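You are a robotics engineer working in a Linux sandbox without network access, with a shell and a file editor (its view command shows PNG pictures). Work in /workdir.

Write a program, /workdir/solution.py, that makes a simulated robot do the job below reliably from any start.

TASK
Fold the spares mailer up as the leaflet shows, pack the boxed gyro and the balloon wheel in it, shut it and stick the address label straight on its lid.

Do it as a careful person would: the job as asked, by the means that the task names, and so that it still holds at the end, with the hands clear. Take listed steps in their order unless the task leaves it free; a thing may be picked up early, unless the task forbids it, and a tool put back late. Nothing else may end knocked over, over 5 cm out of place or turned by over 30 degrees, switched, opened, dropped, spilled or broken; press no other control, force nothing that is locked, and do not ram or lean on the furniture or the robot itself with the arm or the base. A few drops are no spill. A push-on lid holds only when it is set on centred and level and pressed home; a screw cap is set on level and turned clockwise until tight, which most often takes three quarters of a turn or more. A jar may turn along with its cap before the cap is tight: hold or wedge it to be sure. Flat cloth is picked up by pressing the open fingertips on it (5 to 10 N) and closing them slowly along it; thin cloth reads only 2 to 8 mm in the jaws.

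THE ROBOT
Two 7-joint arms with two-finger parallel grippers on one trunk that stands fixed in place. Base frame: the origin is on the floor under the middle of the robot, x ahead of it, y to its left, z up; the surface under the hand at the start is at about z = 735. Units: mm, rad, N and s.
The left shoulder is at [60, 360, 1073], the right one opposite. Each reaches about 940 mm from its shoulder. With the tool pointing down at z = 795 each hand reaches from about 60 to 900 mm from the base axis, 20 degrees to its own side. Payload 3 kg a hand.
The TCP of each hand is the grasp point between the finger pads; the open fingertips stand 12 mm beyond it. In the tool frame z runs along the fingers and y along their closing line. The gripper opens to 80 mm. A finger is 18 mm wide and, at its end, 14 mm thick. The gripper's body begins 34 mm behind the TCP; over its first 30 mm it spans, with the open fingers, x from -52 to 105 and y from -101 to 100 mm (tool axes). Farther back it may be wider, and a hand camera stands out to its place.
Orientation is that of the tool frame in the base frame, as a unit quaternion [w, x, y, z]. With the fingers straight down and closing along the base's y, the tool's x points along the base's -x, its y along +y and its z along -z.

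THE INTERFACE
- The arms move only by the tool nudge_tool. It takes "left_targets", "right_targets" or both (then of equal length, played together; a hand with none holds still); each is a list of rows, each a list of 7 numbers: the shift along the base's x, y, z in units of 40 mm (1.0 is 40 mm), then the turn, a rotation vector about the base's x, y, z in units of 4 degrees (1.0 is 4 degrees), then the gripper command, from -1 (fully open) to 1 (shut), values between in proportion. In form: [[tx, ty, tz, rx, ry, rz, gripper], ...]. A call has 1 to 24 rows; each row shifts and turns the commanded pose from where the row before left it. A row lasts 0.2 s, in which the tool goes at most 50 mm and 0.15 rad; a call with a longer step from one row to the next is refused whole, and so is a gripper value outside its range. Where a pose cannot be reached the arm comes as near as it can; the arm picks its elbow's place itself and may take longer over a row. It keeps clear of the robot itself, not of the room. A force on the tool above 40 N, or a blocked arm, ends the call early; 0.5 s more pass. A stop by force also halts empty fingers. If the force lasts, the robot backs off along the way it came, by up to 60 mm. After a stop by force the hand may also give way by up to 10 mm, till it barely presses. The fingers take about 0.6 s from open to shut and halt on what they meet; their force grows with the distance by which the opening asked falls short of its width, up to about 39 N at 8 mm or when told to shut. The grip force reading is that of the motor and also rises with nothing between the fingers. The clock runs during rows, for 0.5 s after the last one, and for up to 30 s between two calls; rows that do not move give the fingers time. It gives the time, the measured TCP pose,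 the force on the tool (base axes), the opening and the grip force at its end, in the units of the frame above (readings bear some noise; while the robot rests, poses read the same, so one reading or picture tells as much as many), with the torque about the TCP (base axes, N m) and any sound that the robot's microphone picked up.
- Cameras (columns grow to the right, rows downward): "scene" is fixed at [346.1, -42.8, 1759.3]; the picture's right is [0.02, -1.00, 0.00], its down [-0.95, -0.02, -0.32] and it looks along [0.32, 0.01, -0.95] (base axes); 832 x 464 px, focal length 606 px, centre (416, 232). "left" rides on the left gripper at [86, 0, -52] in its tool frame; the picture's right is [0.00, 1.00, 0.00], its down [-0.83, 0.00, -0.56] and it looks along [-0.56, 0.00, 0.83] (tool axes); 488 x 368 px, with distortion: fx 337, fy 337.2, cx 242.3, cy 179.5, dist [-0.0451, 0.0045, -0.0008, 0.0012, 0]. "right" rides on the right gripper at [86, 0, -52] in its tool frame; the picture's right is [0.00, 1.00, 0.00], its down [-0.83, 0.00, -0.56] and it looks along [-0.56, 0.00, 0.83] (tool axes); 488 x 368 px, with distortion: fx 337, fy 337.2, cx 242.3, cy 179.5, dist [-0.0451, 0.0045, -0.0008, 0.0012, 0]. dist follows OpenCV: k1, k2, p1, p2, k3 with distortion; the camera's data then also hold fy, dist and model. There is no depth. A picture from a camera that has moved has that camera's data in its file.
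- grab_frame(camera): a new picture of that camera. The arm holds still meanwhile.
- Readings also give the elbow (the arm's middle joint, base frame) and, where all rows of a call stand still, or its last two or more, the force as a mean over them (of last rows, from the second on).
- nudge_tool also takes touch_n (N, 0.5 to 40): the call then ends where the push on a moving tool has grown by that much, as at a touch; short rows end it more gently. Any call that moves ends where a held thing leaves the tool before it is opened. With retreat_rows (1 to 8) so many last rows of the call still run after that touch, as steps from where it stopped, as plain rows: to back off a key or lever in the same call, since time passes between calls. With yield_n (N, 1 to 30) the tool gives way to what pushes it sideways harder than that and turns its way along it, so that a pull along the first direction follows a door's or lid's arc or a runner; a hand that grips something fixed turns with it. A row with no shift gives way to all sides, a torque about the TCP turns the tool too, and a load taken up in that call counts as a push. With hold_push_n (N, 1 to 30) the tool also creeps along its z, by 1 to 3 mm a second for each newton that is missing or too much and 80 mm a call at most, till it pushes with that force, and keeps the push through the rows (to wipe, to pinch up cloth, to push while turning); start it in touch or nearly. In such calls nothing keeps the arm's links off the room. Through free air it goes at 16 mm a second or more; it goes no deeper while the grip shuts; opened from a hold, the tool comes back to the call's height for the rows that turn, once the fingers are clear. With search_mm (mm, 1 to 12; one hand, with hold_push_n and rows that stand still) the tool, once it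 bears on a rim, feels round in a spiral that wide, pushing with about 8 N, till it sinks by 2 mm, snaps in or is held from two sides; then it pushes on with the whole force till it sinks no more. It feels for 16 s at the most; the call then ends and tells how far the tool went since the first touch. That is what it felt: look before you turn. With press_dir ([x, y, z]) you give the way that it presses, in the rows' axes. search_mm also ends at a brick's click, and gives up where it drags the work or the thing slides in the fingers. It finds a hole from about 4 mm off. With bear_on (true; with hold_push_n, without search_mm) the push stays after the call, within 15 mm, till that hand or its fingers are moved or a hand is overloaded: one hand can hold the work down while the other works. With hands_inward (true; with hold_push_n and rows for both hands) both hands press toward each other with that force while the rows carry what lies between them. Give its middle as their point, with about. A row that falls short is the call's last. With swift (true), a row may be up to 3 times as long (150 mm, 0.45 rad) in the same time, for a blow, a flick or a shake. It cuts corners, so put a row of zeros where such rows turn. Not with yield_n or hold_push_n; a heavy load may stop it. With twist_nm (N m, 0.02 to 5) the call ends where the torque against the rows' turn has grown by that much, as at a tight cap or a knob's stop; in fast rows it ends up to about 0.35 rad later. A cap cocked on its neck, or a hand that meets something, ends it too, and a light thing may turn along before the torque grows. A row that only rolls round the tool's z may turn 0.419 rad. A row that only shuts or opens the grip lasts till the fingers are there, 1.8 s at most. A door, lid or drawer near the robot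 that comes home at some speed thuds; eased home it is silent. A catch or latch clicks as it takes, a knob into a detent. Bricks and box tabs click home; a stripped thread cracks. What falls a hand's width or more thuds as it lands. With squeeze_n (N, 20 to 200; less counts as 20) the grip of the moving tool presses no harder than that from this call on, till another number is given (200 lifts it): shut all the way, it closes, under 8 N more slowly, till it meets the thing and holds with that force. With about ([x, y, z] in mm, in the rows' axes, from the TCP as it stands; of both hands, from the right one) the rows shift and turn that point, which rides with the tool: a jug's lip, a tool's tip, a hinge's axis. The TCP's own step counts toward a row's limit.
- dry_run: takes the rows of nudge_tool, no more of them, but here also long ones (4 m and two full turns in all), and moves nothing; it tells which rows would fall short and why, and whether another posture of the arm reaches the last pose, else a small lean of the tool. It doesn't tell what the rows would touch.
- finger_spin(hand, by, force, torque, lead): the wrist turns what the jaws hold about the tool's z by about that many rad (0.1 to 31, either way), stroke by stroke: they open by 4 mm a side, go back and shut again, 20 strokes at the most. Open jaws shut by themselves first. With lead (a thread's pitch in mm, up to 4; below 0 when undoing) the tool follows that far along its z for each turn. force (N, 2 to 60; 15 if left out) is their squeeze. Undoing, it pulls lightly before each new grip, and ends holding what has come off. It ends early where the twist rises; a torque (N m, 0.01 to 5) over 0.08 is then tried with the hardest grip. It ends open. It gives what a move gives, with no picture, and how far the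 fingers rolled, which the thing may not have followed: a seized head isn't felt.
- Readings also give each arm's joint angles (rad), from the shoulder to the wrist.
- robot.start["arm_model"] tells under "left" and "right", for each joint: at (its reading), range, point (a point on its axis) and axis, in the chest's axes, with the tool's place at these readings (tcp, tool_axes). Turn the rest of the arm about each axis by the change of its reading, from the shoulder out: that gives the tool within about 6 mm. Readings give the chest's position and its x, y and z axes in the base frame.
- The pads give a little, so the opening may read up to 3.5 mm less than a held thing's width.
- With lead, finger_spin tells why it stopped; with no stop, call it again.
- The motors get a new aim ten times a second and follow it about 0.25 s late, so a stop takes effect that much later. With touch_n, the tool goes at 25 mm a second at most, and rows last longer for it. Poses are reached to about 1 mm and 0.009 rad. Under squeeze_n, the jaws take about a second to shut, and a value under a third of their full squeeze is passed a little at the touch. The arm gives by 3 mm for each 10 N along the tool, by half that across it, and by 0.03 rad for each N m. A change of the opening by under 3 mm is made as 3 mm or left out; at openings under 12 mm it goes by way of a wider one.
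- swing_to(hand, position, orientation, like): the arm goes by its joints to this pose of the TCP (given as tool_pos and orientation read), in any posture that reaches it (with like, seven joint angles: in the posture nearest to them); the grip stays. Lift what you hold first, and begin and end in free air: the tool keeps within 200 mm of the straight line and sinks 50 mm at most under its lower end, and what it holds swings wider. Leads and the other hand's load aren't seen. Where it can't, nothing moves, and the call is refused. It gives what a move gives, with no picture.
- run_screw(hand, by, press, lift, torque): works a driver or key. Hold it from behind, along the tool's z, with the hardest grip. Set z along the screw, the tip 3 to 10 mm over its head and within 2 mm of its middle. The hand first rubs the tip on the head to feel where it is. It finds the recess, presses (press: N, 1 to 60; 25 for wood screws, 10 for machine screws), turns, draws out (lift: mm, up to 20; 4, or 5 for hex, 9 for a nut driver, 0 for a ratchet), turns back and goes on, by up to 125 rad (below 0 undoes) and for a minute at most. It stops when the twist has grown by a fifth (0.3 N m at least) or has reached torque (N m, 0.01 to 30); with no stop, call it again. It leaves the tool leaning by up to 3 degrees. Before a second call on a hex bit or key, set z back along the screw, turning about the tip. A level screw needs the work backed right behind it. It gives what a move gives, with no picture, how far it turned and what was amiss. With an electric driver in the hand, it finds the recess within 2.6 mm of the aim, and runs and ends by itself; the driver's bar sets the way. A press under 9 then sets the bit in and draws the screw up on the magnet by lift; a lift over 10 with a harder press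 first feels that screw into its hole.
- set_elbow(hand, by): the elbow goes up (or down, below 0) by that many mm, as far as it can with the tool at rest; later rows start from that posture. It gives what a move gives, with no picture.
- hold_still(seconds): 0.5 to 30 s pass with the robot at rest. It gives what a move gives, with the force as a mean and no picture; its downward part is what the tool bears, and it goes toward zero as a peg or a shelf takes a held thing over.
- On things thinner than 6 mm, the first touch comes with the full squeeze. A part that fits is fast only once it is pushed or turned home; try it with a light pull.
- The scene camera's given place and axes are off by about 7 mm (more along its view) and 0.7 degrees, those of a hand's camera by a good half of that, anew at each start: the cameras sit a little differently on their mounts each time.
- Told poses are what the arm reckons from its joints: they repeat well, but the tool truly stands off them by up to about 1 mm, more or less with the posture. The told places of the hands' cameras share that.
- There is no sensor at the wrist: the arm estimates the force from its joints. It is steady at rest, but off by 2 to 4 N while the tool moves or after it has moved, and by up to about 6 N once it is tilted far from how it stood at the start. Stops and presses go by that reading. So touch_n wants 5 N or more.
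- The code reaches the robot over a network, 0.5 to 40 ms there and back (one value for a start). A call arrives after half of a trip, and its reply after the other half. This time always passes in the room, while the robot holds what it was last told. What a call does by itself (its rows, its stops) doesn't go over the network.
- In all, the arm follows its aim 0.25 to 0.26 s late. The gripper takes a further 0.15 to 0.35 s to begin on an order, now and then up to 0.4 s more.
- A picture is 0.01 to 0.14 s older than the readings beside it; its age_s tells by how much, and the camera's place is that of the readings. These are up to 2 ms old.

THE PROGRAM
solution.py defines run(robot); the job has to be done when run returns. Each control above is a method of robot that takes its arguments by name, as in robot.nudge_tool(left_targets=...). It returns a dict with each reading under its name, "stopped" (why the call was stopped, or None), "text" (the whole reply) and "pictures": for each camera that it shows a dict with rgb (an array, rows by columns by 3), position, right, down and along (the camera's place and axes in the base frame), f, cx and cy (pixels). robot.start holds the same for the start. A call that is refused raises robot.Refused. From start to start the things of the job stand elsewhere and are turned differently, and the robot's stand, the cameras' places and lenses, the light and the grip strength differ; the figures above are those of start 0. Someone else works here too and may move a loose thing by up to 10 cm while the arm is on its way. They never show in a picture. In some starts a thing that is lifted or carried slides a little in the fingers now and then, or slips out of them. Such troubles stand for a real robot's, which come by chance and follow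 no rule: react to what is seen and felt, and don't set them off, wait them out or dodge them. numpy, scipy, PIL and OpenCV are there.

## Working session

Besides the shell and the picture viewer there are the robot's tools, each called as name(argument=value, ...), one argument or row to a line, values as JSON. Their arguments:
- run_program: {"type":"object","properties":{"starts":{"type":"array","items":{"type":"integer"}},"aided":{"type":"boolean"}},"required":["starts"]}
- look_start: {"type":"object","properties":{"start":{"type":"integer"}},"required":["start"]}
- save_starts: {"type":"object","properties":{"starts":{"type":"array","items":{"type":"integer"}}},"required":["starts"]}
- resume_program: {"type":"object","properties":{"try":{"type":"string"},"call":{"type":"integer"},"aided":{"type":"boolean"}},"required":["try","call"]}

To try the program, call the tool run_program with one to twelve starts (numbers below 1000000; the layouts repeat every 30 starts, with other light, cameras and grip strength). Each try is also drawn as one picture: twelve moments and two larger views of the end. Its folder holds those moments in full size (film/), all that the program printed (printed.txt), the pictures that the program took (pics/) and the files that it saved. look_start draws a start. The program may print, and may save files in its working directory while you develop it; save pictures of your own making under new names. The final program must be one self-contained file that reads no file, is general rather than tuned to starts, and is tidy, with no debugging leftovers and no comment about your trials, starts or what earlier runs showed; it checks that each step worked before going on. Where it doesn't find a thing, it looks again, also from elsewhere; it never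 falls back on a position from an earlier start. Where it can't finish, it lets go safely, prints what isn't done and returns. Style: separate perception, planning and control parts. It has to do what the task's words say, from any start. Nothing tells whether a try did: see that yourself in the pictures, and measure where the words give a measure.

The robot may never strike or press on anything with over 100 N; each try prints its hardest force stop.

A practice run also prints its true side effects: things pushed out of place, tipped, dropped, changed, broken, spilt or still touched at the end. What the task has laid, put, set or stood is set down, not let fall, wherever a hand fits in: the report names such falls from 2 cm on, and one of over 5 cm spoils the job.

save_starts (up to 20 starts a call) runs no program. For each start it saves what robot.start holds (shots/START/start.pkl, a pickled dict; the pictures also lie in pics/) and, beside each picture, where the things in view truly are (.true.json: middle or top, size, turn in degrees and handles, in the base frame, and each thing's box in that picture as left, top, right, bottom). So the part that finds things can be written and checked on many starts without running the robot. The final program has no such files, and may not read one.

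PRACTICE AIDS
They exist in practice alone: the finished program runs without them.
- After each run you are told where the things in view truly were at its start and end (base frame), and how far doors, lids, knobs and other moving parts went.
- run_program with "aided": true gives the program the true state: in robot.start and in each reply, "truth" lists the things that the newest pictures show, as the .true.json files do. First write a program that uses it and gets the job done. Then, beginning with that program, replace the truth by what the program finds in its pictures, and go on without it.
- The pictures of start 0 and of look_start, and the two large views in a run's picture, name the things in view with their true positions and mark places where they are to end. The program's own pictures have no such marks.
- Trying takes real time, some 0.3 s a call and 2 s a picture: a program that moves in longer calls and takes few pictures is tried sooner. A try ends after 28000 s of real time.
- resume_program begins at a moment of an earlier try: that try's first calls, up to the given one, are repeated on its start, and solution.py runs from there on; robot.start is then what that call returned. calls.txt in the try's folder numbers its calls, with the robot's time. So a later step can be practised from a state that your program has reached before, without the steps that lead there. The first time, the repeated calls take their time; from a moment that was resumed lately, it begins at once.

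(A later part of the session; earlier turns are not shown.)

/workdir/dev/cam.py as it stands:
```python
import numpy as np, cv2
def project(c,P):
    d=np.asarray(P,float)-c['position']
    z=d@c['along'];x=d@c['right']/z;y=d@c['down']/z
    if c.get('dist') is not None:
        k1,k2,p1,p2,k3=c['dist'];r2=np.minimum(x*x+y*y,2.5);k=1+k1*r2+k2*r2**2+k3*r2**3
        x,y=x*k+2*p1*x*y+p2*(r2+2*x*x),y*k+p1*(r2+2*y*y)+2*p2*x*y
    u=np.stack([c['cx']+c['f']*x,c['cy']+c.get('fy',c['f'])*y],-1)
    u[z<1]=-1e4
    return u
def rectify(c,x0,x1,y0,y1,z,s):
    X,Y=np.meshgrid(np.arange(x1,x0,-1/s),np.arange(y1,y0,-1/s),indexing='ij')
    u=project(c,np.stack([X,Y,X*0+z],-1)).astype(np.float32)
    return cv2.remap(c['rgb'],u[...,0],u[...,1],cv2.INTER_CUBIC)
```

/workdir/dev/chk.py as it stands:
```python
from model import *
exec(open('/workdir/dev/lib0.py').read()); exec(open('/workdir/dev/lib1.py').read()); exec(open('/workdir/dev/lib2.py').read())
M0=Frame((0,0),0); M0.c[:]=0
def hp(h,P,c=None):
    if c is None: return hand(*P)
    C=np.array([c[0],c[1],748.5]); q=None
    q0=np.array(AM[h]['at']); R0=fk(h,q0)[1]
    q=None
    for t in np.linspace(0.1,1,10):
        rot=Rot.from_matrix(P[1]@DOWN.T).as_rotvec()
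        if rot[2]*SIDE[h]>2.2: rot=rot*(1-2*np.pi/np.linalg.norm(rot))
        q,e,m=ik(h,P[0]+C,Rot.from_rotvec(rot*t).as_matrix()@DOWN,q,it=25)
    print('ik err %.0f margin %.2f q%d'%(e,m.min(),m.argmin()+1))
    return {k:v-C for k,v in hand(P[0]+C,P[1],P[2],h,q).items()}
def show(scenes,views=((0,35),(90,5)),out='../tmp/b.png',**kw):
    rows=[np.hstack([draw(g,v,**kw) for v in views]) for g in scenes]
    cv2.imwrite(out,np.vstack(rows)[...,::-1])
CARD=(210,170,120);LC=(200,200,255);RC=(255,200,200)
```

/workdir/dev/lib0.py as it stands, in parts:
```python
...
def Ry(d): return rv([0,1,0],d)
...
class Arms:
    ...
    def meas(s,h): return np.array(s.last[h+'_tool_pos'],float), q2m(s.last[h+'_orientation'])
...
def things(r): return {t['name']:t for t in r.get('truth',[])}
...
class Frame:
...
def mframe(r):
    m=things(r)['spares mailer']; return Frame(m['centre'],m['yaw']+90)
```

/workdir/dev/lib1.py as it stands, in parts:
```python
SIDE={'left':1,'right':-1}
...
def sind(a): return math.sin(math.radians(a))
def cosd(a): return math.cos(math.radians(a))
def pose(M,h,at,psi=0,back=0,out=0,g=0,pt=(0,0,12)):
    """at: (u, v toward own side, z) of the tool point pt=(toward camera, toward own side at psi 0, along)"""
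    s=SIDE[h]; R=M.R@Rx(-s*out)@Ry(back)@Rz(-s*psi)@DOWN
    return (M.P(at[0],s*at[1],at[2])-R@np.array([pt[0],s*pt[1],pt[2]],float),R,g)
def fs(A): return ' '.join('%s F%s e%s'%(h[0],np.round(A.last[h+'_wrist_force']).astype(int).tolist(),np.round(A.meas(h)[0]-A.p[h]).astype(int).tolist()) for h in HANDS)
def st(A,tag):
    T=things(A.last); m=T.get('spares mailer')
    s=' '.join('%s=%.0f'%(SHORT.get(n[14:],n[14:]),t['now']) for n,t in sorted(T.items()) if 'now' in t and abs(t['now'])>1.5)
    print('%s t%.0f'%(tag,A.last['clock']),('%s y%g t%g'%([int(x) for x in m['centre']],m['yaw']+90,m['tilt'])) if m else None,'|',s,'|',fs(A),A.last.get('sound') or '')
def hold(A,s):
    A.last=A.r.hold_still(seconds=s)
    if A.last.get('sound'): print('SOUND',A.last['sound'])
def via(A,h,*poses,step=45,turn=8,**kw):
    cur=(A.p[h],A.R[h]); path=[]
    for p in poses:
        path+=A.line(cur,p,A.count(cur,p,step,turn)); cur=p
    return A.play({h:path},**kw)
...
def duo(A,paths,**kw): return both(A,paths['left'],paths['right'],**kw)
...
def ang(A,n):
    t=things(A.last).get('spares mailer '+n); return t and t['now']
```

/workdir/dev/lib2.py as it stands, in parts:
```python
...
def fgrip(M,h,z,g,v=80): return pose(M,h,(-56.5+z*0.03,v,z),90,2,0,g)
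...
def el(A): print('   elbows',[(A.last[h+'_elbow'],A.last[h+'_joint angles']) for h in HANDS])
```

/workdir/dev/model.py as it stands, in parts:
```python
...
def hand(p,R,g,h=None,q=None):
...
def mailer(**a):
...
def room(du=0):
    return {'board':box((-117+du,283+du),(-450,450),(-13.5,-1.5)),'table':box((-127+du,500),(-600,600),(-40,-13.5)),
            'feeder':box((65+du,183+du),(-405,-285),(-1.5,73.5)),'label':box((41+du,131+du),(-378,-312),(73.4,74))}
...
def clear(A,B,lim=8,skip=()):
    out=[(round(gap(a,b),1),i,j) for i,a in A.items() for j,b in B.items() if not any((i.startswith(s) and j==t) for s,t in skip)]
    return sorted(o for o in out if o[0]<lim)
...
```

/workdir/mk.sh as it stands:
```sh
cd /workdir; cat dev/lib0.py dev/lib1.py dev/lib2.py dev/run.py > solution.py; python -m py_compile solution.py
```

View /workdir/tmp/a.png

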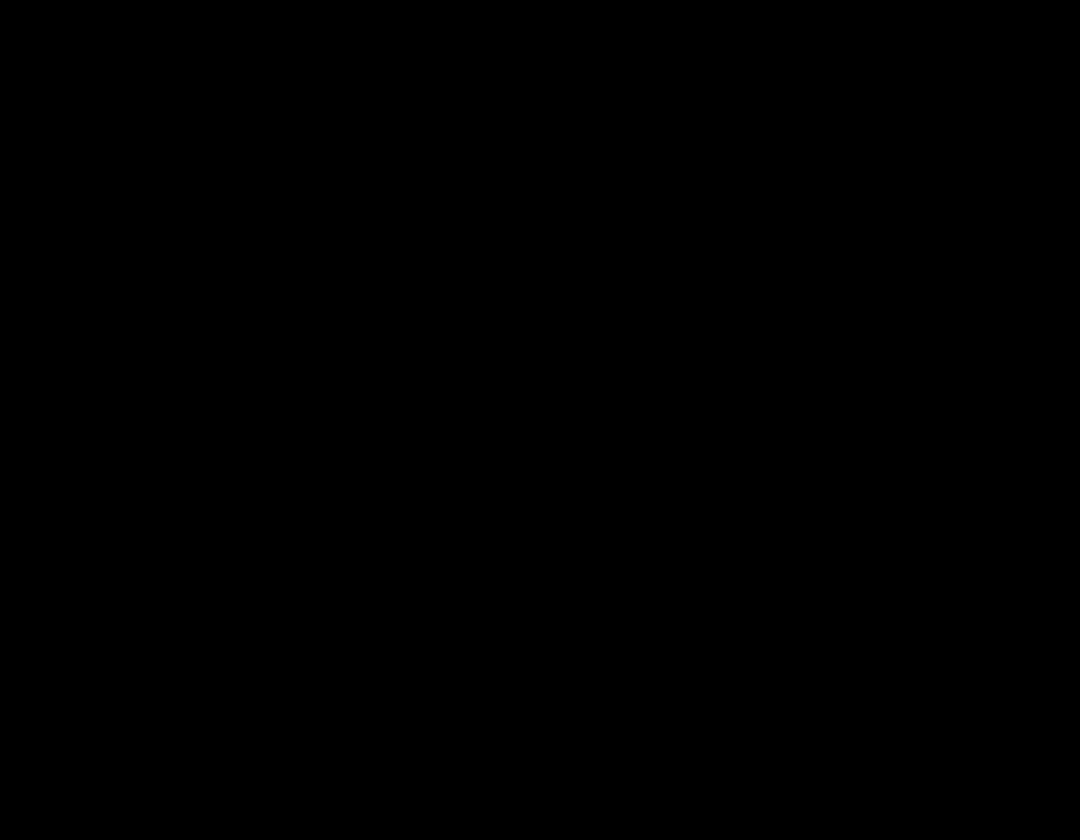

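```bash
cd /workdir/dev; cat >> cam.py <<'EOF'
import json,glob
def load(png):
    j=json.load(open(png[:-4]+'.json')); j=j.get('camera',j) if isinstance(j.get('camera'),dict) else j
    c={k:(np.array(v,float) if k in('position','right','down','along') else v) for k,v in j.items()}
    c['rgb']=cv2.imread(png)[...,::-1].copy(); return c
EOF
cat ../runs/007_start0/pics/*left.json | head -c 900; echo; ls ../runs/007_start0/pics ../runs/006_start4/pics | grep png | tr '\n' ' '; python - <<'EOF'
from cam import *
for f in sorted(glob.glob('../runs/00[67]*/pics/*.png')):
    c=load(f); print(f[8:],np.round(c['position']),np.round(c['along'],2))
EOF
```

```text
{"position": [394.1, 264.4, 1085.7], "right": [-0.0018, 1.0, 0.0011], "down": [0.8253, 0.0008, 0.5648], "along": [0.5648, 0.0018, -0.8253], "f": 337.0, "cx": 242.3, "cy": 179.5, "fy": 337.2, "dist": [-0.0451, 0.0045, -0.0008, 0.0012, 0], "model": "radial", "age_s": 0.053}
000_left.png 000_right.png 000_scene.png 003_right.png 006_right.png 008_right.png 012_right.png 014_right.png 016_right.png 018_right.png 021_right.png 023_right.png 025_right.png 028_right.png 032_right.png 034_right.png 039_right.png 000_left.png 000_right.png 000_scene.png 006_right.png 011_right.png 016_right.png 021_right.png 026_right.png 030_right.png 032_right.png 006_start4/pics/000_left.png [ 455.  185. 1125.] [ 0.56  0.   -0.83]
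006_start4/pics/000_right.png [ 386. -288. 1044.] [ 0.56 -0.   -0.83]
006_start4/pics/000_scene.png [   86. -1036.  1556.] [ 0.39  0.73 -0.57]
006_start4/pics/003_right.png [ 759. -251.  980.] [ 0.99 -0.   -0.15]
006_start4/pics/006_right.png [ 760. -122.  980.] [ 0.99 -0.   -0.15]
006_start4/pics/008_right.png [760.   8. 980.] [ 0.99 -0.   -0.15]
006_start4/pics/012_right.png [ 520. -120.  948.] [ 0.05 -0.   -1.  ]
006_start4/pics/014_right.png [ 664. -122.  947.] [ 0.05  0.   -1.  ]
006_start4/pics/016_right.png [ 665. -122.  947.] [ 0.05  0.   -1.  ]
006_start4/pics/018_right.png [ 594. -222.  947.] [ 0.05  0.   -1.  ]
006_start4/pics/021_right.png [ 424. -221.  947.] [ 0.06  0.   -1.  ]
006_start4/pics/023_right.png [ 464. -282.  947.] [ 0.05  0.   -1.  ]
006_start4/pics/025_right.png [464.  29. 947.] [ 0.05 -0.   -1.  ]
006_start4/pics/028_right.png [ 554. -467. 1007.] [ 0.05  0.   -1.  ]
006_start4/pics/032_right.png [ 325. -467.  859.] [ 0.96  0.   -0.28]
006_start4/pics/034_right.png [ 346. -466.  819.] [ 1.   0.  -0.1]
006_start4/pics/039_right.png [ 525. -301.  899.] [ 0.   -0.86 -0.51]
007_start0/pics/000_left.png [ 394.  264. 1086.] [ 0.56  0.   -0.83]
007_start0/pics/000_right.png [ 481. -151. 1052.] [ 0.56  0.   -0.83]
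007_start0/pics/000_scene.png [ 346.  -43. 1759.] [ 0.32  0.01 -0.95]
007_start0/pics/006_right.png [520. -71. 999.] [ 0.  1. -0.]
007_start0/pics/011_right.png [520. -71. 999.] [ 0.  1. -0.]
007_start0/pics/016_right.png [520. -71. 999.] [ 0.  1. -0.]
007_start0/pics/021_right.png [520. -71. 999.] [ 0.  1. -0.]
007_start0/pics/026_right.png [520. -71. 999.] [ 0.  1. -0.]
007_start0/pics/030_right.png [520. -71. 999.] [ 0.  1. -0.]
007_start0/pics/032_right.png [520. -71. 999.] [ 0.  1. -0.]
```

```bash
cd /workdir/dev; python - <<'EOF'
from cam import *
import pickle
t=json.load(open(glob.glob('../shots/4/pics/*scene*true.json')[0]))
m=[x for x in t['things'] if x['name']=='spares mailer'][0]; print(m)
x,y=m['centre'][:2]
a=rectify(load('../runs/006_start4/pics/025_right.png'),x-65,x+65,y+70,y+230,750,4)
b=rectify(load('../runs/006_start4/pics/018_right.png'),x-65,x+65,y-230,y-70,750,4)
cv2.imwrite('../tmp/a.png',np.hstack([a,b])[...,::-1])
EOF
```

```text
{'name': 'spares mailer', 'centre': [572.0, -120.0, 748.0], 'size': [196.0, 113.0, 3.0], 'yaw': -90.0, 'tilt': 0, 'foot_top_z': [747.0, 750.0], 'box': [369, 232, 464, 301]}
```

View /workdir/tmp/a.png

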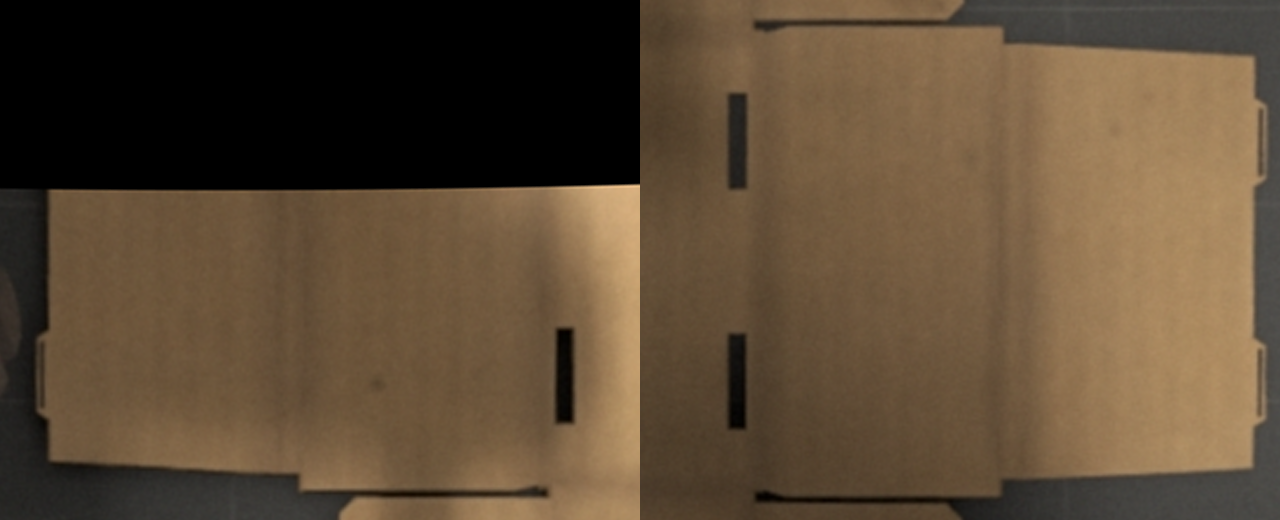

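```bash
cd /workdir && cat >> dev/lib2.py <<'EOF'
def lock(A,M,h):
    W=lambda z,g,v=94.5:pose(M,h,(0,v,z),0,0,0,g)
    Z=lambda t:st(A,'%s w%.1f z%.1f'%(t,A.last[h+'_gripper_width'],A.last[h+'_tool_pos'][2]-12-748.5))
    via(A,h,W(24,22,90),step=2); via(A,h,W(24,0,93),W(24,0)); Z('pinch')
    via(A,h,W(24,30,90)); via(A,h,W(3,30,90),step=1.7); hold(A,2); Z('crease')
    via(A,h,W(14.5,30,90),step=3); via(A,h,W(14.5,20,92),W(14.5,0),W(14.5,0),W(14.5,0),W(14.5,0)); Z('pinch')
    via(A,h,W(4,0),step=1.7); Z('press')
    via(A,h,W(4,30)); Z('open')
    via(A,h,W(2,30),step=1.7); Z('home')
    via(A,h,W(25,30),W(70,60)); st(A,'up')
EOF
cat > dev/run.py <<'EOF'
def run(robot):
    A=Arms(robot); M=Frame((593,-22),-4)
    N='right'; h='left'; A.g[N]=0; A.g[h]=32
    try:
        lock(A,M,h)
        robot.grab_frame(camera=h)
    except RuntimeError as e: st(A,'ERR')
EOF
sh mk.sh
```

```text
(no output)
```

resume_program(
  try="runs/046_start0",
  call=118,
  aided=true,
)

```text
start 0: the program ran to its end; ended at 283 s after 13 calls; force stops 0; side effects: pc box front is still touched; picture: runs/049_start0/film.png
truly, at the start (base frame, mm): spares mailer middle [619.0, -6.0, 748.0], turned -90.0 degrees; boxed gyro middle [763.0, 316.0, 755.0], turned 56.0 degrees; spares mailer inside top [623.0, -6.0, 750.0], turned -90.0 degrees; balloon wheel middle [590.0, 272.0, 755.0], turned -167.0 degrees; address label middle [707.0, -350.0, 822.0], turned -90.0 degrees; spares mailer right front ear middle [535.0, -126.0, 748.0], turned to -0.0 degrees (shut 90.0, open 0.0); spares mailer right wall top middle [620.0, -166.0, 748.0], turned to -0.0 degrees (shut 90.0, open 0.0); spares mailer right outer wall middle [620.0, -134.0, 748.0],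 turned to 0.0 degrees (shut 90.0, open 0.0); spares mailer right inner wall middle [620.0, -198.0, 748.0], turned to -0.0 degrees (shut 90.0, open 0.0); spares mailer right back ear middle [704.0, -125.0, 748.0], turned to 0.0 degrees (shut 90.0, open 0.0); spares mailer front wall middle [533.0, -7.0, 748.0], turned to 0.0 degrees (shut 90.0, open 0.0); spares mailer back wall middle [704.0, -5.0, 748.0], turned to -0.0 degrees (shut 90.0, open 0.0); spares mailer left inner wall middle [617.0, 186.0, 748.0], turned to -0.0 degrees (shut 90.0, open 0.0); black project board middle [702.0, -5.0, 741.0], turned -90.0 degrees; spares mailer left front ear middle [533.0, 113.0, 748.0], turned to -0.0 degrees (shut 90.0, open 0.0); spares mailer left wall top middle [617.0, 154.0, 748.0], turned to -0.0 degrees (shut 90.0, open 0.0)
truly, at the end (base frame, mm): spares mailer middle [594.0, -22.0, 749.0], turned -94.0 degrees; boxed gyro middle [763.0, 316.0, 755.0], turned 56.0 degrees; spares mailer inside top [598.0, -22.0, 750.0], turned -94.0 degrees; balloon wheel middle [591.0, 272.0, 755.0], turned -167.0 degrees; address label middle [707.0, -350.0, 822.0], turned -90.0 degrees; spares mailer left inner wall middle [602.0, 84.0, 806.0], turned to 72.6 degrees (shut 90.0, open 0.0); spares mailer left wall top middle [604.0, 112.0, 798.0], turned to 45.9 degrees (shut 90.0, open 0.0); spares mailer left front ear middle [570.0, 76.0, 776.0], turned to 89.4 degrees (shut 90.0, open 0.0); spares mailer left outer wall middle [603.0, 95.0, 771.0], turned to 51.4 degrees (shut 90.0, open 0.0); spares mailer right wall top middle [587.0, -116.0, 807.0], turned to 89.4 degrees (shut 90.0, open 0.0); spares mailer right outer wall middle [586.0, -120.0, 778.0], turned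 to 89.5 degrees (shut 90.0, open 0.0); spares mailer front wall middle [538.0, -17.0, 778.0], turned to 90.7 degrees (shut 90.0, open 0.0); spares mailer left lid wing middle [679.0, 80.0, 858.0], turned to 0.0 degrees (shut 90.0, open 0.0); spares mailer back wall middle [650.0, -26.0, 778.0], turned to 91.2 degrees (shut 90.0, open 0.0); spares mailer lid middle [670.0, -28.0, 857.0], turned to -23.2 degrees (shut 90.0, open 0.0); spares mailer right lid wing middle [661.0, -135.0, 858.0], turned to 1.1 degrees (shut 90.0, open 0.0)
truly, parts that move: spares mailer right front ear turns from 90 (shut) to 0 (open) degrees: -0 at the start, -0 to 89.5 on the way, 89.5 at the end; spares mailer right wall top turns from 90 (shut) to 0 (open) degrees: -0 at the start, -0 to 89.6 on the way, 89.4 at the end; spares mailer right outer wall turns from 90 (shut) to 0 (open) degrees: 0 at the start, 0 to 89.5 on the way, 89.5 at the end; spares mailer right inner wall turns from 90 (shut) to 0 (open) degrees: -0 at the start, -0 to 89.9 on the way, 89.9 at the end; spares mailer right back ear turns from 90 (shut) to 0 (open) degrees: 0 at the start, 0 to 0 on the way, 0 at the end; spares mailer front wall turns from 90 (shut) to 0 (open) degrees: 0 at the start, 0 to 91.3 on the way, 90.7 at the end; spares mailer back wall turns from 90 (shut) to 0 (open) degrees: -0 at the start, -0 to 91.3 on the way, 91.2 at the end; spares mailer left inner wall turns from 90 (shut) to 0 (open) degrees: -0 at the start, -0 to 135.8 on the way, 72.6 at the end
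pinch w9.7 z22.6 t266 [594, -21, 749] y-4 t0 | F=91 LBe=90 LFe=90 Li=126 Lo=91 Lt=50 RFe=90 Ri=90 Ro=90 Rt=89 | l F[0, 2, 0] e[0, 1, -1] r F[0, 0, 9] e[0, 2, 0] 
crease w30.2 z13.8 t273 [594, -22, 748] y-5 t0 | B=91 F=91 LBe=90 LFe=90 Li=68 Lo=89 Lt=88 RFe=90 Ri=90 Ro=90 Rt=89 | l F[-10, -1, 24] e[1, -4, 11] r F[1, 1, 8] e[0, 2, 0] 
STOPPED stopped in row 4 (left hand): the held thing left the tool; the comman
pinch w9.0 z16.6 t277 [594, -22, 749] y-5 t0 | B=91 F=91 LBe=90 LFe=90 Li=113 Lo=90 Lt=67 RFe=90 Ri=90 Ro=90 Rt=89 | l F[-3, 0, 8] e[0, 1, 2] r F[0, -3, 1] e[0, -1, 0] 
press w9.0 z16.5 t279 [594, -22, 749] y-5 t0 | B=91 F=91 LBe=90 LFe=90 Li=113 Lo=90 Lt=67 RFe=90 Ri=90 Ro=90 Rt=89 | l F[-11, 5, 30] e[1, 1, 12] r F[2, -2, 0] e[0, -1, 0] 
open w29.9 z16.8 t280 [594, -22, 749] y-5 t0 | B=91 F=91 LBe=90 LFe=90 Li=101 Lo=89 Lt=66 RFe=90 Ri=90 Ro=90 Rt=89 | l F[-1, -2, 1] e[1, 1, 13] r F[1, 0, 0] e[0, 0, 0] 
home w29.9 z14.7 t281 [594, -22, 748] y-5 t0 | B=91 F=91 LBe=90 LFe=90 Li=86 Lo=89 Lt=82 RFe=90 Ri=90 Ro=90 Rt=89 | l F[-10, 5, 28] e[2, 0, 13] r F[3, 0, 0] e[0, 0, 0] 
up t283 [594, -22, 749] y-4 t0 | F=91 LBe=89 LFe=89 Li=73 Lo=51 Lt=46 RFe=90 Ri=90 Ro=90 Rt=89 | l F[0, -1, 0] e[0, 1, -1] r F[1, 0, 1] e[0, 0, 0]
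```

```bash
cd /workdir && cat >> dev/lib2.py <<'EOF'
def angs(A,*names): return ' '.join('%s=%s'%(n.split()[-2] if ' ' in n else n,ang(A,n)) for n in names)
def lock(A,M,h):
    W=lambda z,g,v=94.5:pose(M,h,(0,v,z),0,0,0,g)
    Z=lambda t:print('%s w%.1f z%.1f'%(t,A.last[h+'_gripper_width'],A.last[h+'_tool_pos'][2]-12-748.5),angs(A,h+' outer wall',h+' wall top',h+' inner wall'),fs(A))
    via(A,h,W(24,22,90),step=2); via(A,h,W(24,0,93),W(24,0)); Z('pinch')
    v=SIDE[h]*(M.R.T@(A.meas(h)[0]-M.c))[1]; print('v',v)
    K=lambda z,out:pose(M,h,(0,v,z),0,0,out,36,(0,-13,-34))
    via(A,h,W(24,36),W(24,36),W(24,36),K(68,15),step=10); via(A,h,K(54,15),step=1.7); Z('crease')
    for o in (10,6,3,1,-1,-3,-5):
        via(A,h,K(54,o),turn=1.5); Z('o%d'%o)
    via(A,h,K(49,-1),step=1.7); Z('home')
    via(A,h,W(25,36),W(70,60)); st(A,'up')
EOF
sh mk.sh
```

```text
(no output)
```

resume_program(
  try="runs/046_start0",
  call=118,
  aided=true,
)

```text
start 0: the program ran to its end; ended at 280 s after 14 calls; force stops 0; side effects: pc box front is still touched; picture: runs/050_start0/film.png
truly, at the start (base frame, mm): spares mailer middle [619.0, -6.0, 748.0], turned -90.0 degrees; boxed gyro middle [763.0, 316.0, 755.0], turned 56.0 degrees; spares mailer inside top [623.0, -6.0, 750.0], turned -90.0 degrees; balloon wheel middle [590.0, 272.0, 755.0], turned -167.0 degrees; address label middle [707.0, -350.0, 822.0], turned -90.0 degrees; spares mailer right front ear middle [535.0, -126.0, 748.0], turned to -0.0 degrees (shut 90.0, open 0.0); spares mailer right wall top middle [620.0, -166.0, 748.0], turned to -0.0 degrees (shut 90.0, open 0.0); spares mailer right outer wall middle [620.0, -134.0, 748.0], turned to 0.0 degrees (shut 90.0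, open 0.0); spares mailer right inner wall middle [620.0, -198.0, 748.0], turned to -0.0 degrees (shut 90.0, open 0.0); spares mailer right back ear middle [704.0, -125.0, 748.0], turned to 0.0 degrees (shut 90.0, open 0.0); spares mailer front wall middle [533.0, -7.0, 748.0], turned to 0.0 degrees (shut 90.0, open 0.0); spares mailer back wall middle [704.0, -5.0, 748.0], turned to -0.0 degrees (shut 90.0, open 0.0); spares mailer left inner wall middle [617.0, 186.0, 748.0], turned to -0.0 degrees (shut 90.0, open 0.0); black project board middle [702.0, -5.0, 741.0], turned -90.0 degrees; spares mailer left front ear middle [533.0, 113.0, 748.0], turned to -0.0 degrees (shut 90.0, open 0.0); spares mailer left wall top middle [617.0, 154.0, 748.0], turned to -0.0 degrees (shut 90.0, open 0.0)
truly, at the end (base frame, mm): spares mailer middle [593.0, -21.0, 749.0], turned -94.0 degrees; boxed gyro middle [763.0, 316.0, 755.0], turned 56.0 degrees; spares mailer inside top [597.0, -21.0, 750.0], turned -94.0 degrees; balloon wheel middle [591.0, 272.0, 755.0], turned -167.0 degrees; address label middle [707.0, -350.0, 822.0], turned -90.0 degrees; spares mailer left inner wall middle [601.0, 85.0, 807.0], turned to 74.3 degrees (shut 90.0, open 0.0); spares mailer left wall top middle [603.0, 113.0, 797.0], turned to 41.6 degrees (shut 90.0, open 0.0); spares mailer left front ear middle [570.0, 76.0, 776.0], turned to 89.5 degrees (shut 90.0, open 0.0); spares mailer left outer wall middle [602.0, 95.0, 771.0], turned to 51.3 degrees (shut 90.0, open 0.0); spares mailer right wall top middle [586.0, -116.0, 807.0], turned to 89.4 degrees (shut 90.0, open 0.0); spares mailer right outer wall middle [586.0, -119.0, 778.0], turned to 89.5 degrees (shut 90.0, open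 0.0); spares mailer front wall middle [538.0, -17.0, 777.0], turned to 91.1 degrees (shut 90.0, open 0.0); spares mailer left lid wing middle [677.0, 81.0, 858.0], turned to 0.0 degrees (shut 90.0, open 0.0); spares mailer back wall middle [649.0, -25.0, 778.0], turned to 91.2 degrees (shut 90.0, open 0.0); spares mailer lid middle [669.0, -27.0, 858.0], turned to -23.2 degrees (shut 90.0, open 0.0); spares mailer right lid wing middle [661.0, -135.0, 858.0], turned to 1.1 degrees (shut 90.0, open 0.0)
truly, parts that move: spares mailer right front ear turns from 90 (shut) to 0 (open) degrees: -0 at the start, -0 to -0 on the way, -0 at the end; spares mailer right wall top turns from 90 (shut) to 0 (open) degrees: -0 at the start, -0 to 89.5 on the way, 89.4 at the end; spares mailer right outer wall turns from 90 (shut) to 0 (open) degrees: 0 at the start, 0 to 89.5 on the way, 89.5 at the end; spares mailer right inner wall turns from 90 (shut) to 0 (open) degrees: -0 at the start, -0 to 89.9 on the way, 89.9 at the end; spares mailer right back ear turns from 90 (shut) to 0 (open) degrees: 0 at the start, 0 to 0 on the way, 0 at the end; spares mailer front wall turns from 90 (shut) to 0 (open) degrees: 0 at the start, 0 to 91.3 on the way, 91.1 at the end; spares mailer back wall turns from 90 (shut) to 0 (open) degrees: -0 at the start, -0 to 91.3 on the way, 91.2 at the end; spares mailer left inner wall turns from 90 (shut) to 0 (open) degrees: -0 at the start, -0 to 135.8 on the way, 74.3 at the end
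pinch w9.7 z22.6 outer=90.6 wall=50.1 inner=126.5 l F[0, 2, 0] e[0, 1, -1] r F[0, 0, 9] e[0, 2, 0]
v 95.72775952652445
crease w35.6 z13.5 outer=88.3 wall=74.6 inner=84.6 l F[-5, -4, 20] e[0, -3, 8] r F[1, 2, 8] e[0, 2, 0]
o10 w35.6 z13.3 outer=88.7 wall=79.4 inner=85.3 l F[-2, -5, 17] e[1, -2, 7] r F[0, 1, 8] e[0, 2, 0]
o6 w36.4 z13.6 outer=88.9 wall=81.1 inner=86.4 l F[-3, -4, 16] e[1, -3, 7] r F[1, 2, 8] e[0, 2, 0]
o3 w36.7 z14.3 outer=89.5 wall=77.2 inner=91.9 l F[-3, -6, 16] e[1, -4, 7] r F[1, 2, 8] e[0, 2, 0]
o1 w36.7 z15.1 outer=90.0 wall=74.2 inner=96.0 l F[-3, -6, 15] e[1, -4, 7] r F[0, 1, 9] e[0, 2, 0]
o-1 w36.7 z15.5 outer=90.3 wall=71.5 inner=100.4 l F[-3, -6, 14] e[1, -5, 7] r F[1, 2, 8] e[0, 2, 0]
o-3 w36.7 z16.2 outer=89.9 wall=70.5 inner=103.5 l F[-2, -5, 15] e[1, -5, 7] r F[1, 2, 8] e[0, 2, 0]
o-5 w36.7 z16.3 outer=89.7 wall=69.7 inner=106.3 l F[-2, -7, 17] e[1, -4, 7] r F[0, 2, 9] e[0, 2, 0]
home w35.6 z15.9 outer=89.6 wall=70.6 inner=105.4 l F[-8, -2, 29] e[1, -4, 13] r F[2, 2, 8] e[0, 2, 0]
up t280 [593, -21, 748] y-4 t0 | B=91 F=91 LFe=90 Li=74 Lo=51 Lt=42 lid=-23 Ri=90 Ro=90 Rt=89 | l F[-1, 0, 0] e[0, 0, -2] r F[0, 0, 9] e[0, 2, 0]
```

```bash
cd /workdir && tail -8 runs/050_start0/calls.txt && cat > dev/run.py <<'EOF'
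def run(robot):
    A=Arms(robot); M=Frame((593,-22),-4)
    N='right'; h='left'; A.g[N]=0; A.g[h]=36
    W=lambda z,g,v=94.5:pose(M,h,(0,v,z),0,0,0,g)
    Z=lambda t:print('%s w%.1f z%.1f'%(t,A.last[h+'_gripper_width'],A.last[h+'_tool_pos'][2]-12-748.5),angs(A,h+' outer wall',h+' wall top',h+' inner wall'),fs(A),A.last[h+'_moment'])
    K=lambda z,out:pose(M,h,(0,95.73,z),0,0,out,36,(0,-13,-34))
    A.p[h],A.R[h],_=K(54,-5)
    try:
        for o in (-6.5,-8,-9.5,-11,-12.5,-14,-16):
            via(A,h,K(54,o),turn=1.5); Z('o%d'%o)
        via(A,h,K(54,-2),turn=2); Z('back')
        via(A,h,K(49,-1),step=1.7); Z('home')
        via(A,h,W(25,36),W(70,60)); st(A,'up')
    except RuntimeError as e: st(A,'ERR')
EOF
sh mk.sh
```

```text
125 273.7 s nudge_tool
126 274.6 s nudge_tool
127 275.6 s nudge_tool
128 276.5 s nudge_tool
129 277.4 s nudge_tool
130 278.8 s nudge_tool
131 280.2 s nudge_tool
132 280.2 s grab_frame
```

resume_program(
  try="runs/050_start0",
  call=129,
  aided=true,
)

```text
start 0: the program ran to its end; ended at 288 s after 10 calls; force stops 0; side effects: pc box front is still touched; picture: runs/051_start0/film.png
truly, at the start (base frame, mm): spares mailer middle [619.0, -6.0, 748.0], turned -90.0 degrees; boxed gyro middle [763.0, 316.0, 755.0], turned 56.0 degrees; spares mailer inside top [623.0, -6.0, 750.0], turned -90.0 degrees; balloon wheel middle [590.0, 272.0, 755.0], turned -167.0 degrees; address label middle [707.0, -350.0, 822.0], turned -90.0 degrees; spares mailer right front ear middle [535.0, -126.0, 748.0], turned to -0.0 degrees (shut 90.0, open 0.0); spares mailer right wall top middle [620.0, -166.0, 748.0], turned to -0.0 degrees (shut 90.0, open 0.0); spares mailer right outer wall middle [620.0, -134.0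, 748.0], turned to 0.0 degrees (shut 90.0, open 0.0); spares mailer right inner wall middle [620.0, -198.0, 748.0], turned to -0.0 degrees (shut 90.0, open 0.0); spares mailer right back ear middle [704.0, -125.0, 748.0], turned to 0.0 degrees (shut 90.0, open 0.0); spares mailer front wall middle [533.0, -7.0, 748.0], turned to 0.0 degrees (shut 90.0, open 0.0); spares mailer back wall middle [704.0, -5.0, 748.0], turned to -0.0 degrees (shut 90.0, open 0.0); spares mailer left inner wall middle [617.0, 186.0, 748.0], turned to -0.0 degrees (shut 90.0, open 0.0); black project board middle [702.0, -5.0, 741.0], turned -90.0 degrees; spares mailer left front ear middle [533.0, 113.0, 748.0], turned to -0.0 degrees (shut 90.0, open 0.0); spares mailer left wall top middle [617.0, 154.0, 748.0], turned to -0.0 degrees (shut 90.0, open 0.0)
truly, at the end (base frame, mm): spares mailer middle [593.0, -20.0, 749.0], turned -94.0 degrees; boxed gyro middle [763.0, 316.0, 755.0], turned 56.0 degrees; spares mailer inside top [597.0, -21.0, 750.0], turned -94.0 degrees; balloon wheel middle [591.0, 272.0, 755.0], turned -167.0 degrees; address label middle [707.0, -350.0, 822.0], turned -90.0 degrees; spares mailer left wall top middle [600.0, 75.0, 807.0], turned to 88.0 degrees (shut 90.0, open 0.0); spares mailer left inner wall middle [600.0, 71.0, 778.0], turned to 91.3 degrees (shut 90.0, open 0.0); spares mailer left outer wall middle [600.0, 78.0, 778.0], turned to 89.5 degrees (shut 90.0, open 0.0); spares mailer left front ear middle [569.0, 77.0, 776.0], turned to 89.5 degrees (shut 90.0, open 0.0); spares mailer right inner wall middle [586.0, -112.0, 778.0], turned to 89.9 degrees (shut 90.0, open 0.0); spares mailer right wall top middle [586.0, -115.0, 807.0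], turned to 89.4 degrees (shut 90.0, open 0.0); spares mailer right outer wall middle [586.0, -119.0, 778.0], turned to 89.5 degrees (shut 90.0, open 0.0); spares mailer front wall middle [537.0, -16.0, 777.0], turned to 91.2 degrees (shut 90.0, open 0.0); spares mailer back wall middle [649.0, -24.0, 778.0], turned to 90.7 degrees (shut 90.0, open 0.0); spares mailer lid middle [670.0, -26.0, 857.0], turned to -23.2 degrees (shut 90.0, open 0.0); spares mailer right lid wing middle [662.0, -134.0, 858.0], turned to 1.1 degrees (shut 90.0, open 0.0)
truly, parts that move: spares mailer right front ear turns from 90 (shut) to 0 (open) degrees: -0 at the start, -0 to -0 on the way, -0 at the end; spares mailer right wall top turns from 90 (shut) to 0 (open) degrees: -0 at the start, -0 to 89.5 on the way, 89.4 at the end; spares mailer right outer wall turns from 90 (shut) to 0 (open) degrees: 0 at the start, 0 to 89.5 on the way, 89.5 at the end; spares mailer right inner wall turns from 90 (shut) to 0 (open) degrees: -0 at the start, -0 to 89.9 on the way, 89.9 at the end; spares mailer right back ear turns from 90 (shut) to 0 (open) degrees: 0 at the start, 0 to 0 on the way, 0 at the end; spares mailer front wall turns from 90 (shut) to 0 (open) degrees: 0 at the start, 0 to 91.3 on the way, 91.2 at the end; spares mailer back wall turns from 90 (shut) to 0 (open) degrees: -0 at the start, -0 to 91.3 on the way, 90.7 at the end; spares mailer left inner wall turns from 90 (shut) to 0 (open) degrees: -0 at the start, -0 to 135.8 on the way, 91.3 at the end
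o-6 w36.7 z17.1 outer=90.0 wall=69.2 inner=108.0 l F[-2, -5, 16] e[1, -5, 7] r F[1, 2, 8] e[0, 0, 0] [-0.35, -0.18, -0.18]
o-8 w36.7 z17.4 outer=90.2 wall=69.0 inner=109.0 l F[-4, -6, 18] e[1, -5, 7] r F[1, 3, 8] e[0, 0, 0] [-0.38, -0.35, -0.14]
o-9 w36.4 z17.0 outer=89.7 wall=78.8 inner=101.6 l F[-2, -9, 12] e[1, -5, 6] r F[0, 1, 8] e[0, 0, 0] [-0.1, -0.25, -0.13]
o-11 w36.7 z17.2 outer=90.1 wall=80.4 inner=100.0 l F[-4, -8, 12] e[1, -6, 6] r F[1, 3, 8] e[0, 0, 0] [-0.46, -0.4, -0.02]
o-12 w37.1 z17.4 outer=89.8 wall=80.4 inner=100.0 l F[-1, -10, 12] e[1, -7, 6] r F[1, 3, 8] e[0, 0, 0] [-0.42, -0.24, 0.02]
o-14 w37.1 z17.4 outer=89.7 wall=80.5 inner=99.9 l F[-1, -12, 10] e[0, -7, 5] r F[1, 6, 8] e[0, 1, 0] [-0.34, 0.02, 0.02]
o-16 w37.1 z17.5 outer=89.7 wall=80.5 inner=99.9 l F[-2, -13, 10] e[0, -8, 5] r F[1, 6, 8] e[0, 2, 0] [-0.39, -0.11, -0.04]
back w35.6 z15.0 outer=89.5 wall=80.5 inner=98.7 l F[-1, -9, 12] e[0, -5, 7] r F[2, 6, 7] e[0, 2, 0] [0.29, -0.07, 0.01]
home w35.6 z13.8 outer=89.5 wall=89.0 inner=91.4 l F[-5, -6, 24] e[1, -5, 11] r F[3, 7, 6] e[0, 2, 0] [0.07, -0.05, -0.05]
up t288 [593, -20, 749] y-4 t0 | B=91 F=91 LFe=90 Li=91 Lo=90 Lt=88 lid=-23 Ri=90 Ro=90 Rt=89 | l F[0, -1, 1] e[0, 0, -1] r F[1, 3, 8] e[0, 0, 0]
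```

```bash
cd /workdir
cat > dev/lib3.py <<'EOF'
def lock(A,M,h):
    W=lambda z,g,v=94.5:pose(M,h,(0,v,z),0,0,0,g)
    via(A,h,W(24,22,90),step=2); via(A,h,W(24,0,93),W(24,0)); st(A,'pinch')
    v=SIDE[h]*(M.R.T@(A.meas(h)[0]-M.c))[1]
    K=lambda z,out:pose(M,h,(0,v,z),0,0,out,36,(0,-13,-34))
    via(A,h,W(24,36),W(24,36),W(24,36),K(68,15),step=10); via(A,h,K(54,15),K(54,-13),step=1.7,turn=1.5); st(A,'swept')
    via(A,h,K(54,-1),K(49,-1),step=1.7,turn=3); st(A,'home')
    via(A,h,W(25,36),W(70,60)); st(A,'up')
def pack(A,M,name,v,tip,width):
    h='left'; t=T0[name]; psi=0
    if name=='boxed gyro': psi=(-t['yaw']+45)%180-45
    G=Frame(t['centre'],0); P=lambda z,g:pose(G,h,(0,0,z),psi,0,0,g)
    via(A,h,P(110,80),P(30,80)); via(A,h,P(tip,80),step=12); via(A,h,P(tip,0),squeeze_n=20); hold(A,.5); print(name,A.last[h+'_gripper_width'],A.last[h+'_finger_force'])
    Q=lambda z,g=0:pose(M,h,(1,v,z),0,0,0,g)
    via(A,h,P(110,0),pose(M,h,(-10,170,110),0,0,0,0),Q(100),Q(40),step=30); via(A,h,Q(15.5),step=5); st(A,'down %.1f'%A.last[h+'_gripper_width'])
    via(A,h,Q(15.5,width+9)); via(A,h,Q(100,width+9),pose(M,h,(-10,170,110),0,0,0,80)); print(things(A.last).get(name))
class Tilted:
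    def __init__(s,M,alpha): s.c=M.P(56.5,0,57.5); s.R=M.R@Ry(alpha-90)
    def P(s,*p): return s.c+s.R@np.array(p,float)
def tuck_grip(M,h,alpha,g,up=0,v=40): return pose(M,h,(56.5-110*cosd(alpha),v,57.5+110*sind(alpha)+22+up),90,0,0,g)
def wing_at(L,h,w,dv=0,dd=0):
    r=np.interp(w,(0,45,80,100,170),(35,35,44,33,30)); k=np.interp(w,(80,100),(14,0))
    d=r*sind(w)-1.5*cosd(w)+dd; g=66 if w<=100 else 2*d-3
    return pose(L,h,(-d,87+r*cosd(w)+1.5*sind(w)+dv,np.interp(w,(30,110),(72,56))),90,0,np.interp(w,(20,110),(48,62)),g,(-9,-g/2-k,12))
def wing_grip(L,h,g,v=57): return pose(L,h,(-1.5,v,56),90,0,62,g,(-9,0,12))
def fold_wing(A,L,h):
    via(A,h,wing_at(L,h,0,45,-22),wing_at(L,h,0,0,-22),step=30); st(A,'behind')
    via(A,h,*[wing_at(L,h,w) for w in (0,15,30,45,60,80,100)],step=14); st(A,'w100')
    via(A,h,*[wing_at(L,h,w) for w in (110,120,130,140,150,160)],step=8); st(A,'w160')
    via(A,h,wing_grip(L,h,0),squeeze_n=200); st(A,'pinched %.1f'%A.last[h+'_gripper_width'])
def leave_wing(A,L,h):
    via(A,h,*[wing_at(L,h,w) for w in (160,145,130,115,100)],wing_at(L,h,100,25),step=8); st(A,'left wing')
def tuck_at(M,h,alpha,t,r=35,g=70,lean=0):
    a=alpha-t; k=np.interp(a,(-10,10),(0,14))
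    apex=np.array([56.5-110*cosd(alpha),57.5+110*sind(alpha)])
    c=apex+r*np.array([-cosd(a),sind(a)])+1.5*np.array([sind(a),cosd(a)])
    return pose(M,h,(c[0],25,c[1]),90,lean,0,g,(0,-g/2-k,12))
def v_grip(M,h,alpha,t,r,lean=0,slack=0):
    a=alpha-t; apex=np.array([56.5-110*cosd(alpha),57.5+110*sind(alpha)])
    c=apex+r*np.array([-cosd(a),sind(a)])+1.5*np.array([sind(a),cosd(a)])
    n=np.array([sind(alpha),cosd(alpha)]); e=np.array([cosd(lean),-sind(lean)])
    g=((apex-c)@n+1.5)/(e@n)+slack
    return pose(M,h,(c[0],25,c[1]),90,lean,0,g,(0,-g/2,12))
def side_press(M,h,depth): return pose(M,h,(0,99.5-depth*0.2,59.5-depth),90,0,25,70,(-2,0,12))
EOF
sed -i 's#dev/lib2.py#dev/lib2.py dev/lib3.py#' mk.sh; sed -i "s#exec(open('/workdir/dev/lib2.py').read())#&; exec(open('/workdir/dev/lib3.py').read())#" dev/chk.py
cd dev; cat > t1.py <<'EOF'
from chk import *
h='right';o='left'
al=95; L=Tilted(M0,al)
base=dict(F=90,B=90,lid=90-al,**{s+k:90 for s in 'LR' for k in ('Fe','Be','o','t','i')})
R=room(24); R['feeder']=R['feeder']+[0,60,0]; R['label']=R['label']+[0,60,0]
def c(tag,P,H=None,**a):
    m=mailer(**{**base,**a})[0]; hh=hand(*P)
    print(tag,'g%.0f'%P[2],[(float(x),i,j) for x,i,j in clear(hh,{**m,**R},9)][:7],[(float(x),i,j) for x,i,j in clear(hh,H,25)][:2] if H else '')
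H=hand(*tuck_grip(M0,o,al,3))
c('tuckgrip',tuck_grip(M0,o,al,3),tuck=5)
for w in (0,30,60,80,100,120,140,160): c('w%d'%w,wing_at(L,h,w),H,Rw=w)
c('grip',wing_grip(L,h,6),H,Rw=176)
H=hand(*wing_grip(L,o,6))
for t in (0,30,60,90,105,112): c('t%d'%t,tuck_at(M0,h,al,t),H,tuck=t,Rw=100,Lw=176)
c('H1 vs tuck',wing_grip(L,o,6),tuck=115,Lw=176)
for w in (130,100): c('H1 leave',wing_at(L,o,w),tuck=115,Lw=w)
H=hand(*side_press(M0,o,0))
for a,r,ln in ((95,35,0),(75,35,-5),(55,35,-15),(40,35,-20),(29,33,-22),(22,27,-22)): c('v%d'%a,v_grip(M0,h,a,112,r,ln),H,lid=90-a,tuck=112,Rw=100,Lw=100)
for a in (95,60,30,0): c('side',side_press(M0,o,0),lid=90-a,tuck=90,Lw=100)
EOF
python t1.py
```

```text
tuckgrip g3 [(-0.0, 'tip+', 'tuck'), (0.0, 'tip-', 'tuck')] 
w0 g66 [(-0.3, 'fin+', 'Rw'), (-0.0, 'tip+', 'Rw')] []
w30 g66 [(-0.0, 'tip+', 'Rw'), (6.5, 'fin+', 'Rw')] []
w60 g66 [(-0.0, 'tip+', 'Rw'), (2.9, 'cam', 'feeder')] []
w80 g66 [(0.0, 'tip+', 'Rw')] []
w100 g66 [(-0.0, 'tip+', 'Rw')] []
w120 g54 [(0.0, 'tip+', 'Rw')] []
w140 g40 [(0.0, 'tip+', 'Rw')] []
w160 g21 [(0.0, 'tip+', 'Rw'), (6.1, 'block', 'tuck'), (6.9, 'block', 'lid'), (7.3, 'body', 'Rw'), (7.3, 'tip-', 'lid'), (7.8, 'body', 'lid'), (8.1, 'tip-', 'Rw')] []
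grip g6 [(-0.0, 'tip-', 'lid'), (0.4, 'tip-', 'Rw'), (0.9, 'tip+', 'Rw'), (3.0, 'tip+', 'lid'), (4.1, 'block', 'tuck'), (5.2, 'block', 'lid'), (5.8, 'body', 'Rw')] []
t0 g70 [(-1.6, 'tip+', 'tuck'), (-1.1, 'fin+', 'tuck')] []
t30 g70 [(-0.0, 'tip+', 'tuck'), (7.0, 'fin+', 'tuck')] []
t60 g70 [(-0.0, 'tip+', 'tuck')] []
t90 g70 [(-0.3, 'tip+', 'tuck')] []
t105 g70 [(-0.0, 'tip+', 'tuck')] []
t112 g70 [(-0.0, 'tip+', 'tuck')] []
H1 vs tuck g6 [(-0.0, 'tip+', 'lid'), (0.4, 'tip+', 'Lw'), (0.9, 'tip-', 'Lw'), (3.0, 'tip-', 'lid'), (5.2, 'block', 'lid'), (5.8, 'body', 'Lw'), (5.9, 'body', 'lid')] 
H1 leave g48 [(0.0, 'tip-', 'Lw')] 
H1 leave g66 [(-0.0, 'tip-', 'Lw')] 
v95 g35 [(-0.8, 'tip-', 'lid'), (-0.0, 'tip+', 'tuck'), (0.3, 'tip-', 'tuck')] []
v75 g35 [(-0.0, 'tip+', 'tuck'), (-0.0, 'tip-', 'lid'), (3.8, 'tip-', 'tuck')] []
v55 g37 [(-0.0, 'tip+', 'tuck'), (-0.0, 'tip-', 'lid'), (8.7, 'tip-', 'tuck')] []
v40 g40 [(0.0, 'tip+', 'tuck'), (-0.0, 'tip-', 'lid')] []
v29 g42 [(0.0, 'tip+', 'tuck'), (-0.0, 'tip-', 'lid')] []
v22 g39 [(0.0, 'tip+', 'tuck'), (-0.0, 'tip-', 'lid')] []
side g70 [(-2.3, 'block', 'Lw'), (0.6, 'tip+', 'Lt'), (0.6, 'tip-', 'Lt'), (1.4, 'tip+', 'Lo'), (1.4, 'tip-', 'Lo'), (4.3, 'tip+', 'Li'), (4.3, 'tip-', 'Li')] 
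side g70 [(-10.2, 'block', 'Lw'), (-8.7, 'block', 'lid'), (-1.1, 'block', 'tuck'), (0.6, 'tip+', 'Lt'), (0.6, 'tip-', 'Lt'), (1.4, 'tip+', 'Lo'), (1.4, 'tip-', 'Lo')] 
side g70 [(0.6, 'tip+', 'Lt'), (0.6, 'tip-', 'Lt'), (1.4, 'tip+', 'Lo'), (1.4, 'tip-', 'Lo'), (4.3, 'tip+', 'Li'), (4.3, 'tip-', 'Li'), (4.4, 'tip+', 'LBe')] 
side g70 [(0.6, 'tip+', 'Lt'), (0.6, 'tip-', 'Lt'), (1.4, 'tip+', 'Lo'), (1.4, 'tip-', 'Lo'), (4.3, 'tip+', 'Li'), (4.3, 'tip-', 'Li'), (4.4, 'tip+', 'LBe')] 
```

```bash
cd /workdir && sed -i 's/(48,62)),g/(48,66)),g/; s/90,0,62,g,(-9,0,12))/90,0,66,g,(-9,0,12))/; s/99.5-depth\*0.2,59.5-depth),90,0,25,70/99.5-depth*0.27,59.5-depth),90,0,38,70/' dev/lib3.py && tail -3 runs/051_start0/calls.txt && cat > dev/run.py <<'EOF'
T0={'boxed gyro':dict(centre=[763,316],yaw=56),'balloon wheel':dict(centre=[591,272],yaw=0)}
def run(robot):
    A=Arms(robot); M=Frame((593,-20.5),-4)
    N='right'; F='left'; A.g[N]=0
    try:
        via(A,N,fgrip(M,N,30,40,68)); via(A,N,fgrip(M,N,90,40,68),pose(M,N,(-50,260,200),90,0,0,80)); st(A,'left F'); M=mframe(A.last)
        via(A,F,pose(M,F,(-10,170,110),0,0,0,80))
        pack(A,M,'boxed gyro',-36,5.5,45); pack(A,M,'balloon wheel',36,3.5,52); st(A,'packed'); M=mframe(A.last)
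        robot.grab_frame(camera='scene')
        H2=N; H1=F; al=95; L=Tilted(M,al)
        duo(A,{H1:[pose(M,H1,(30,230,150),45,0,20,66),wing_at(L,H1,0,60,-22)],H2:[pose(M,H2,(30,150,250),90,0,0,80),tuck_grip(M,H2,113,80,50)]})
        via(A,H2,tuck_grip(M,H2,113,80),step=20); via(A,H2,tuck_grip(M,H2,113,0),squeeze_n=200); st(A,'tuck %.1f'%A.last[H2+'_gripper_width'])
        via(A,H2,*[tuck_grip(M,H2,a,0) for a in (107,101,al)],step=8); st(A,'upright'); el(A)
        fold_wing(A,L,H1); el(A)
        robot.grab_frame(camera='scene')
    except RuntimeError as e: st(A,'ERR')
EOF
sh mk.sh
```

```text
137 285.1 s nudge_tool
138 286.4 s nudge_tool
139 287.8 s nudge_tool
```

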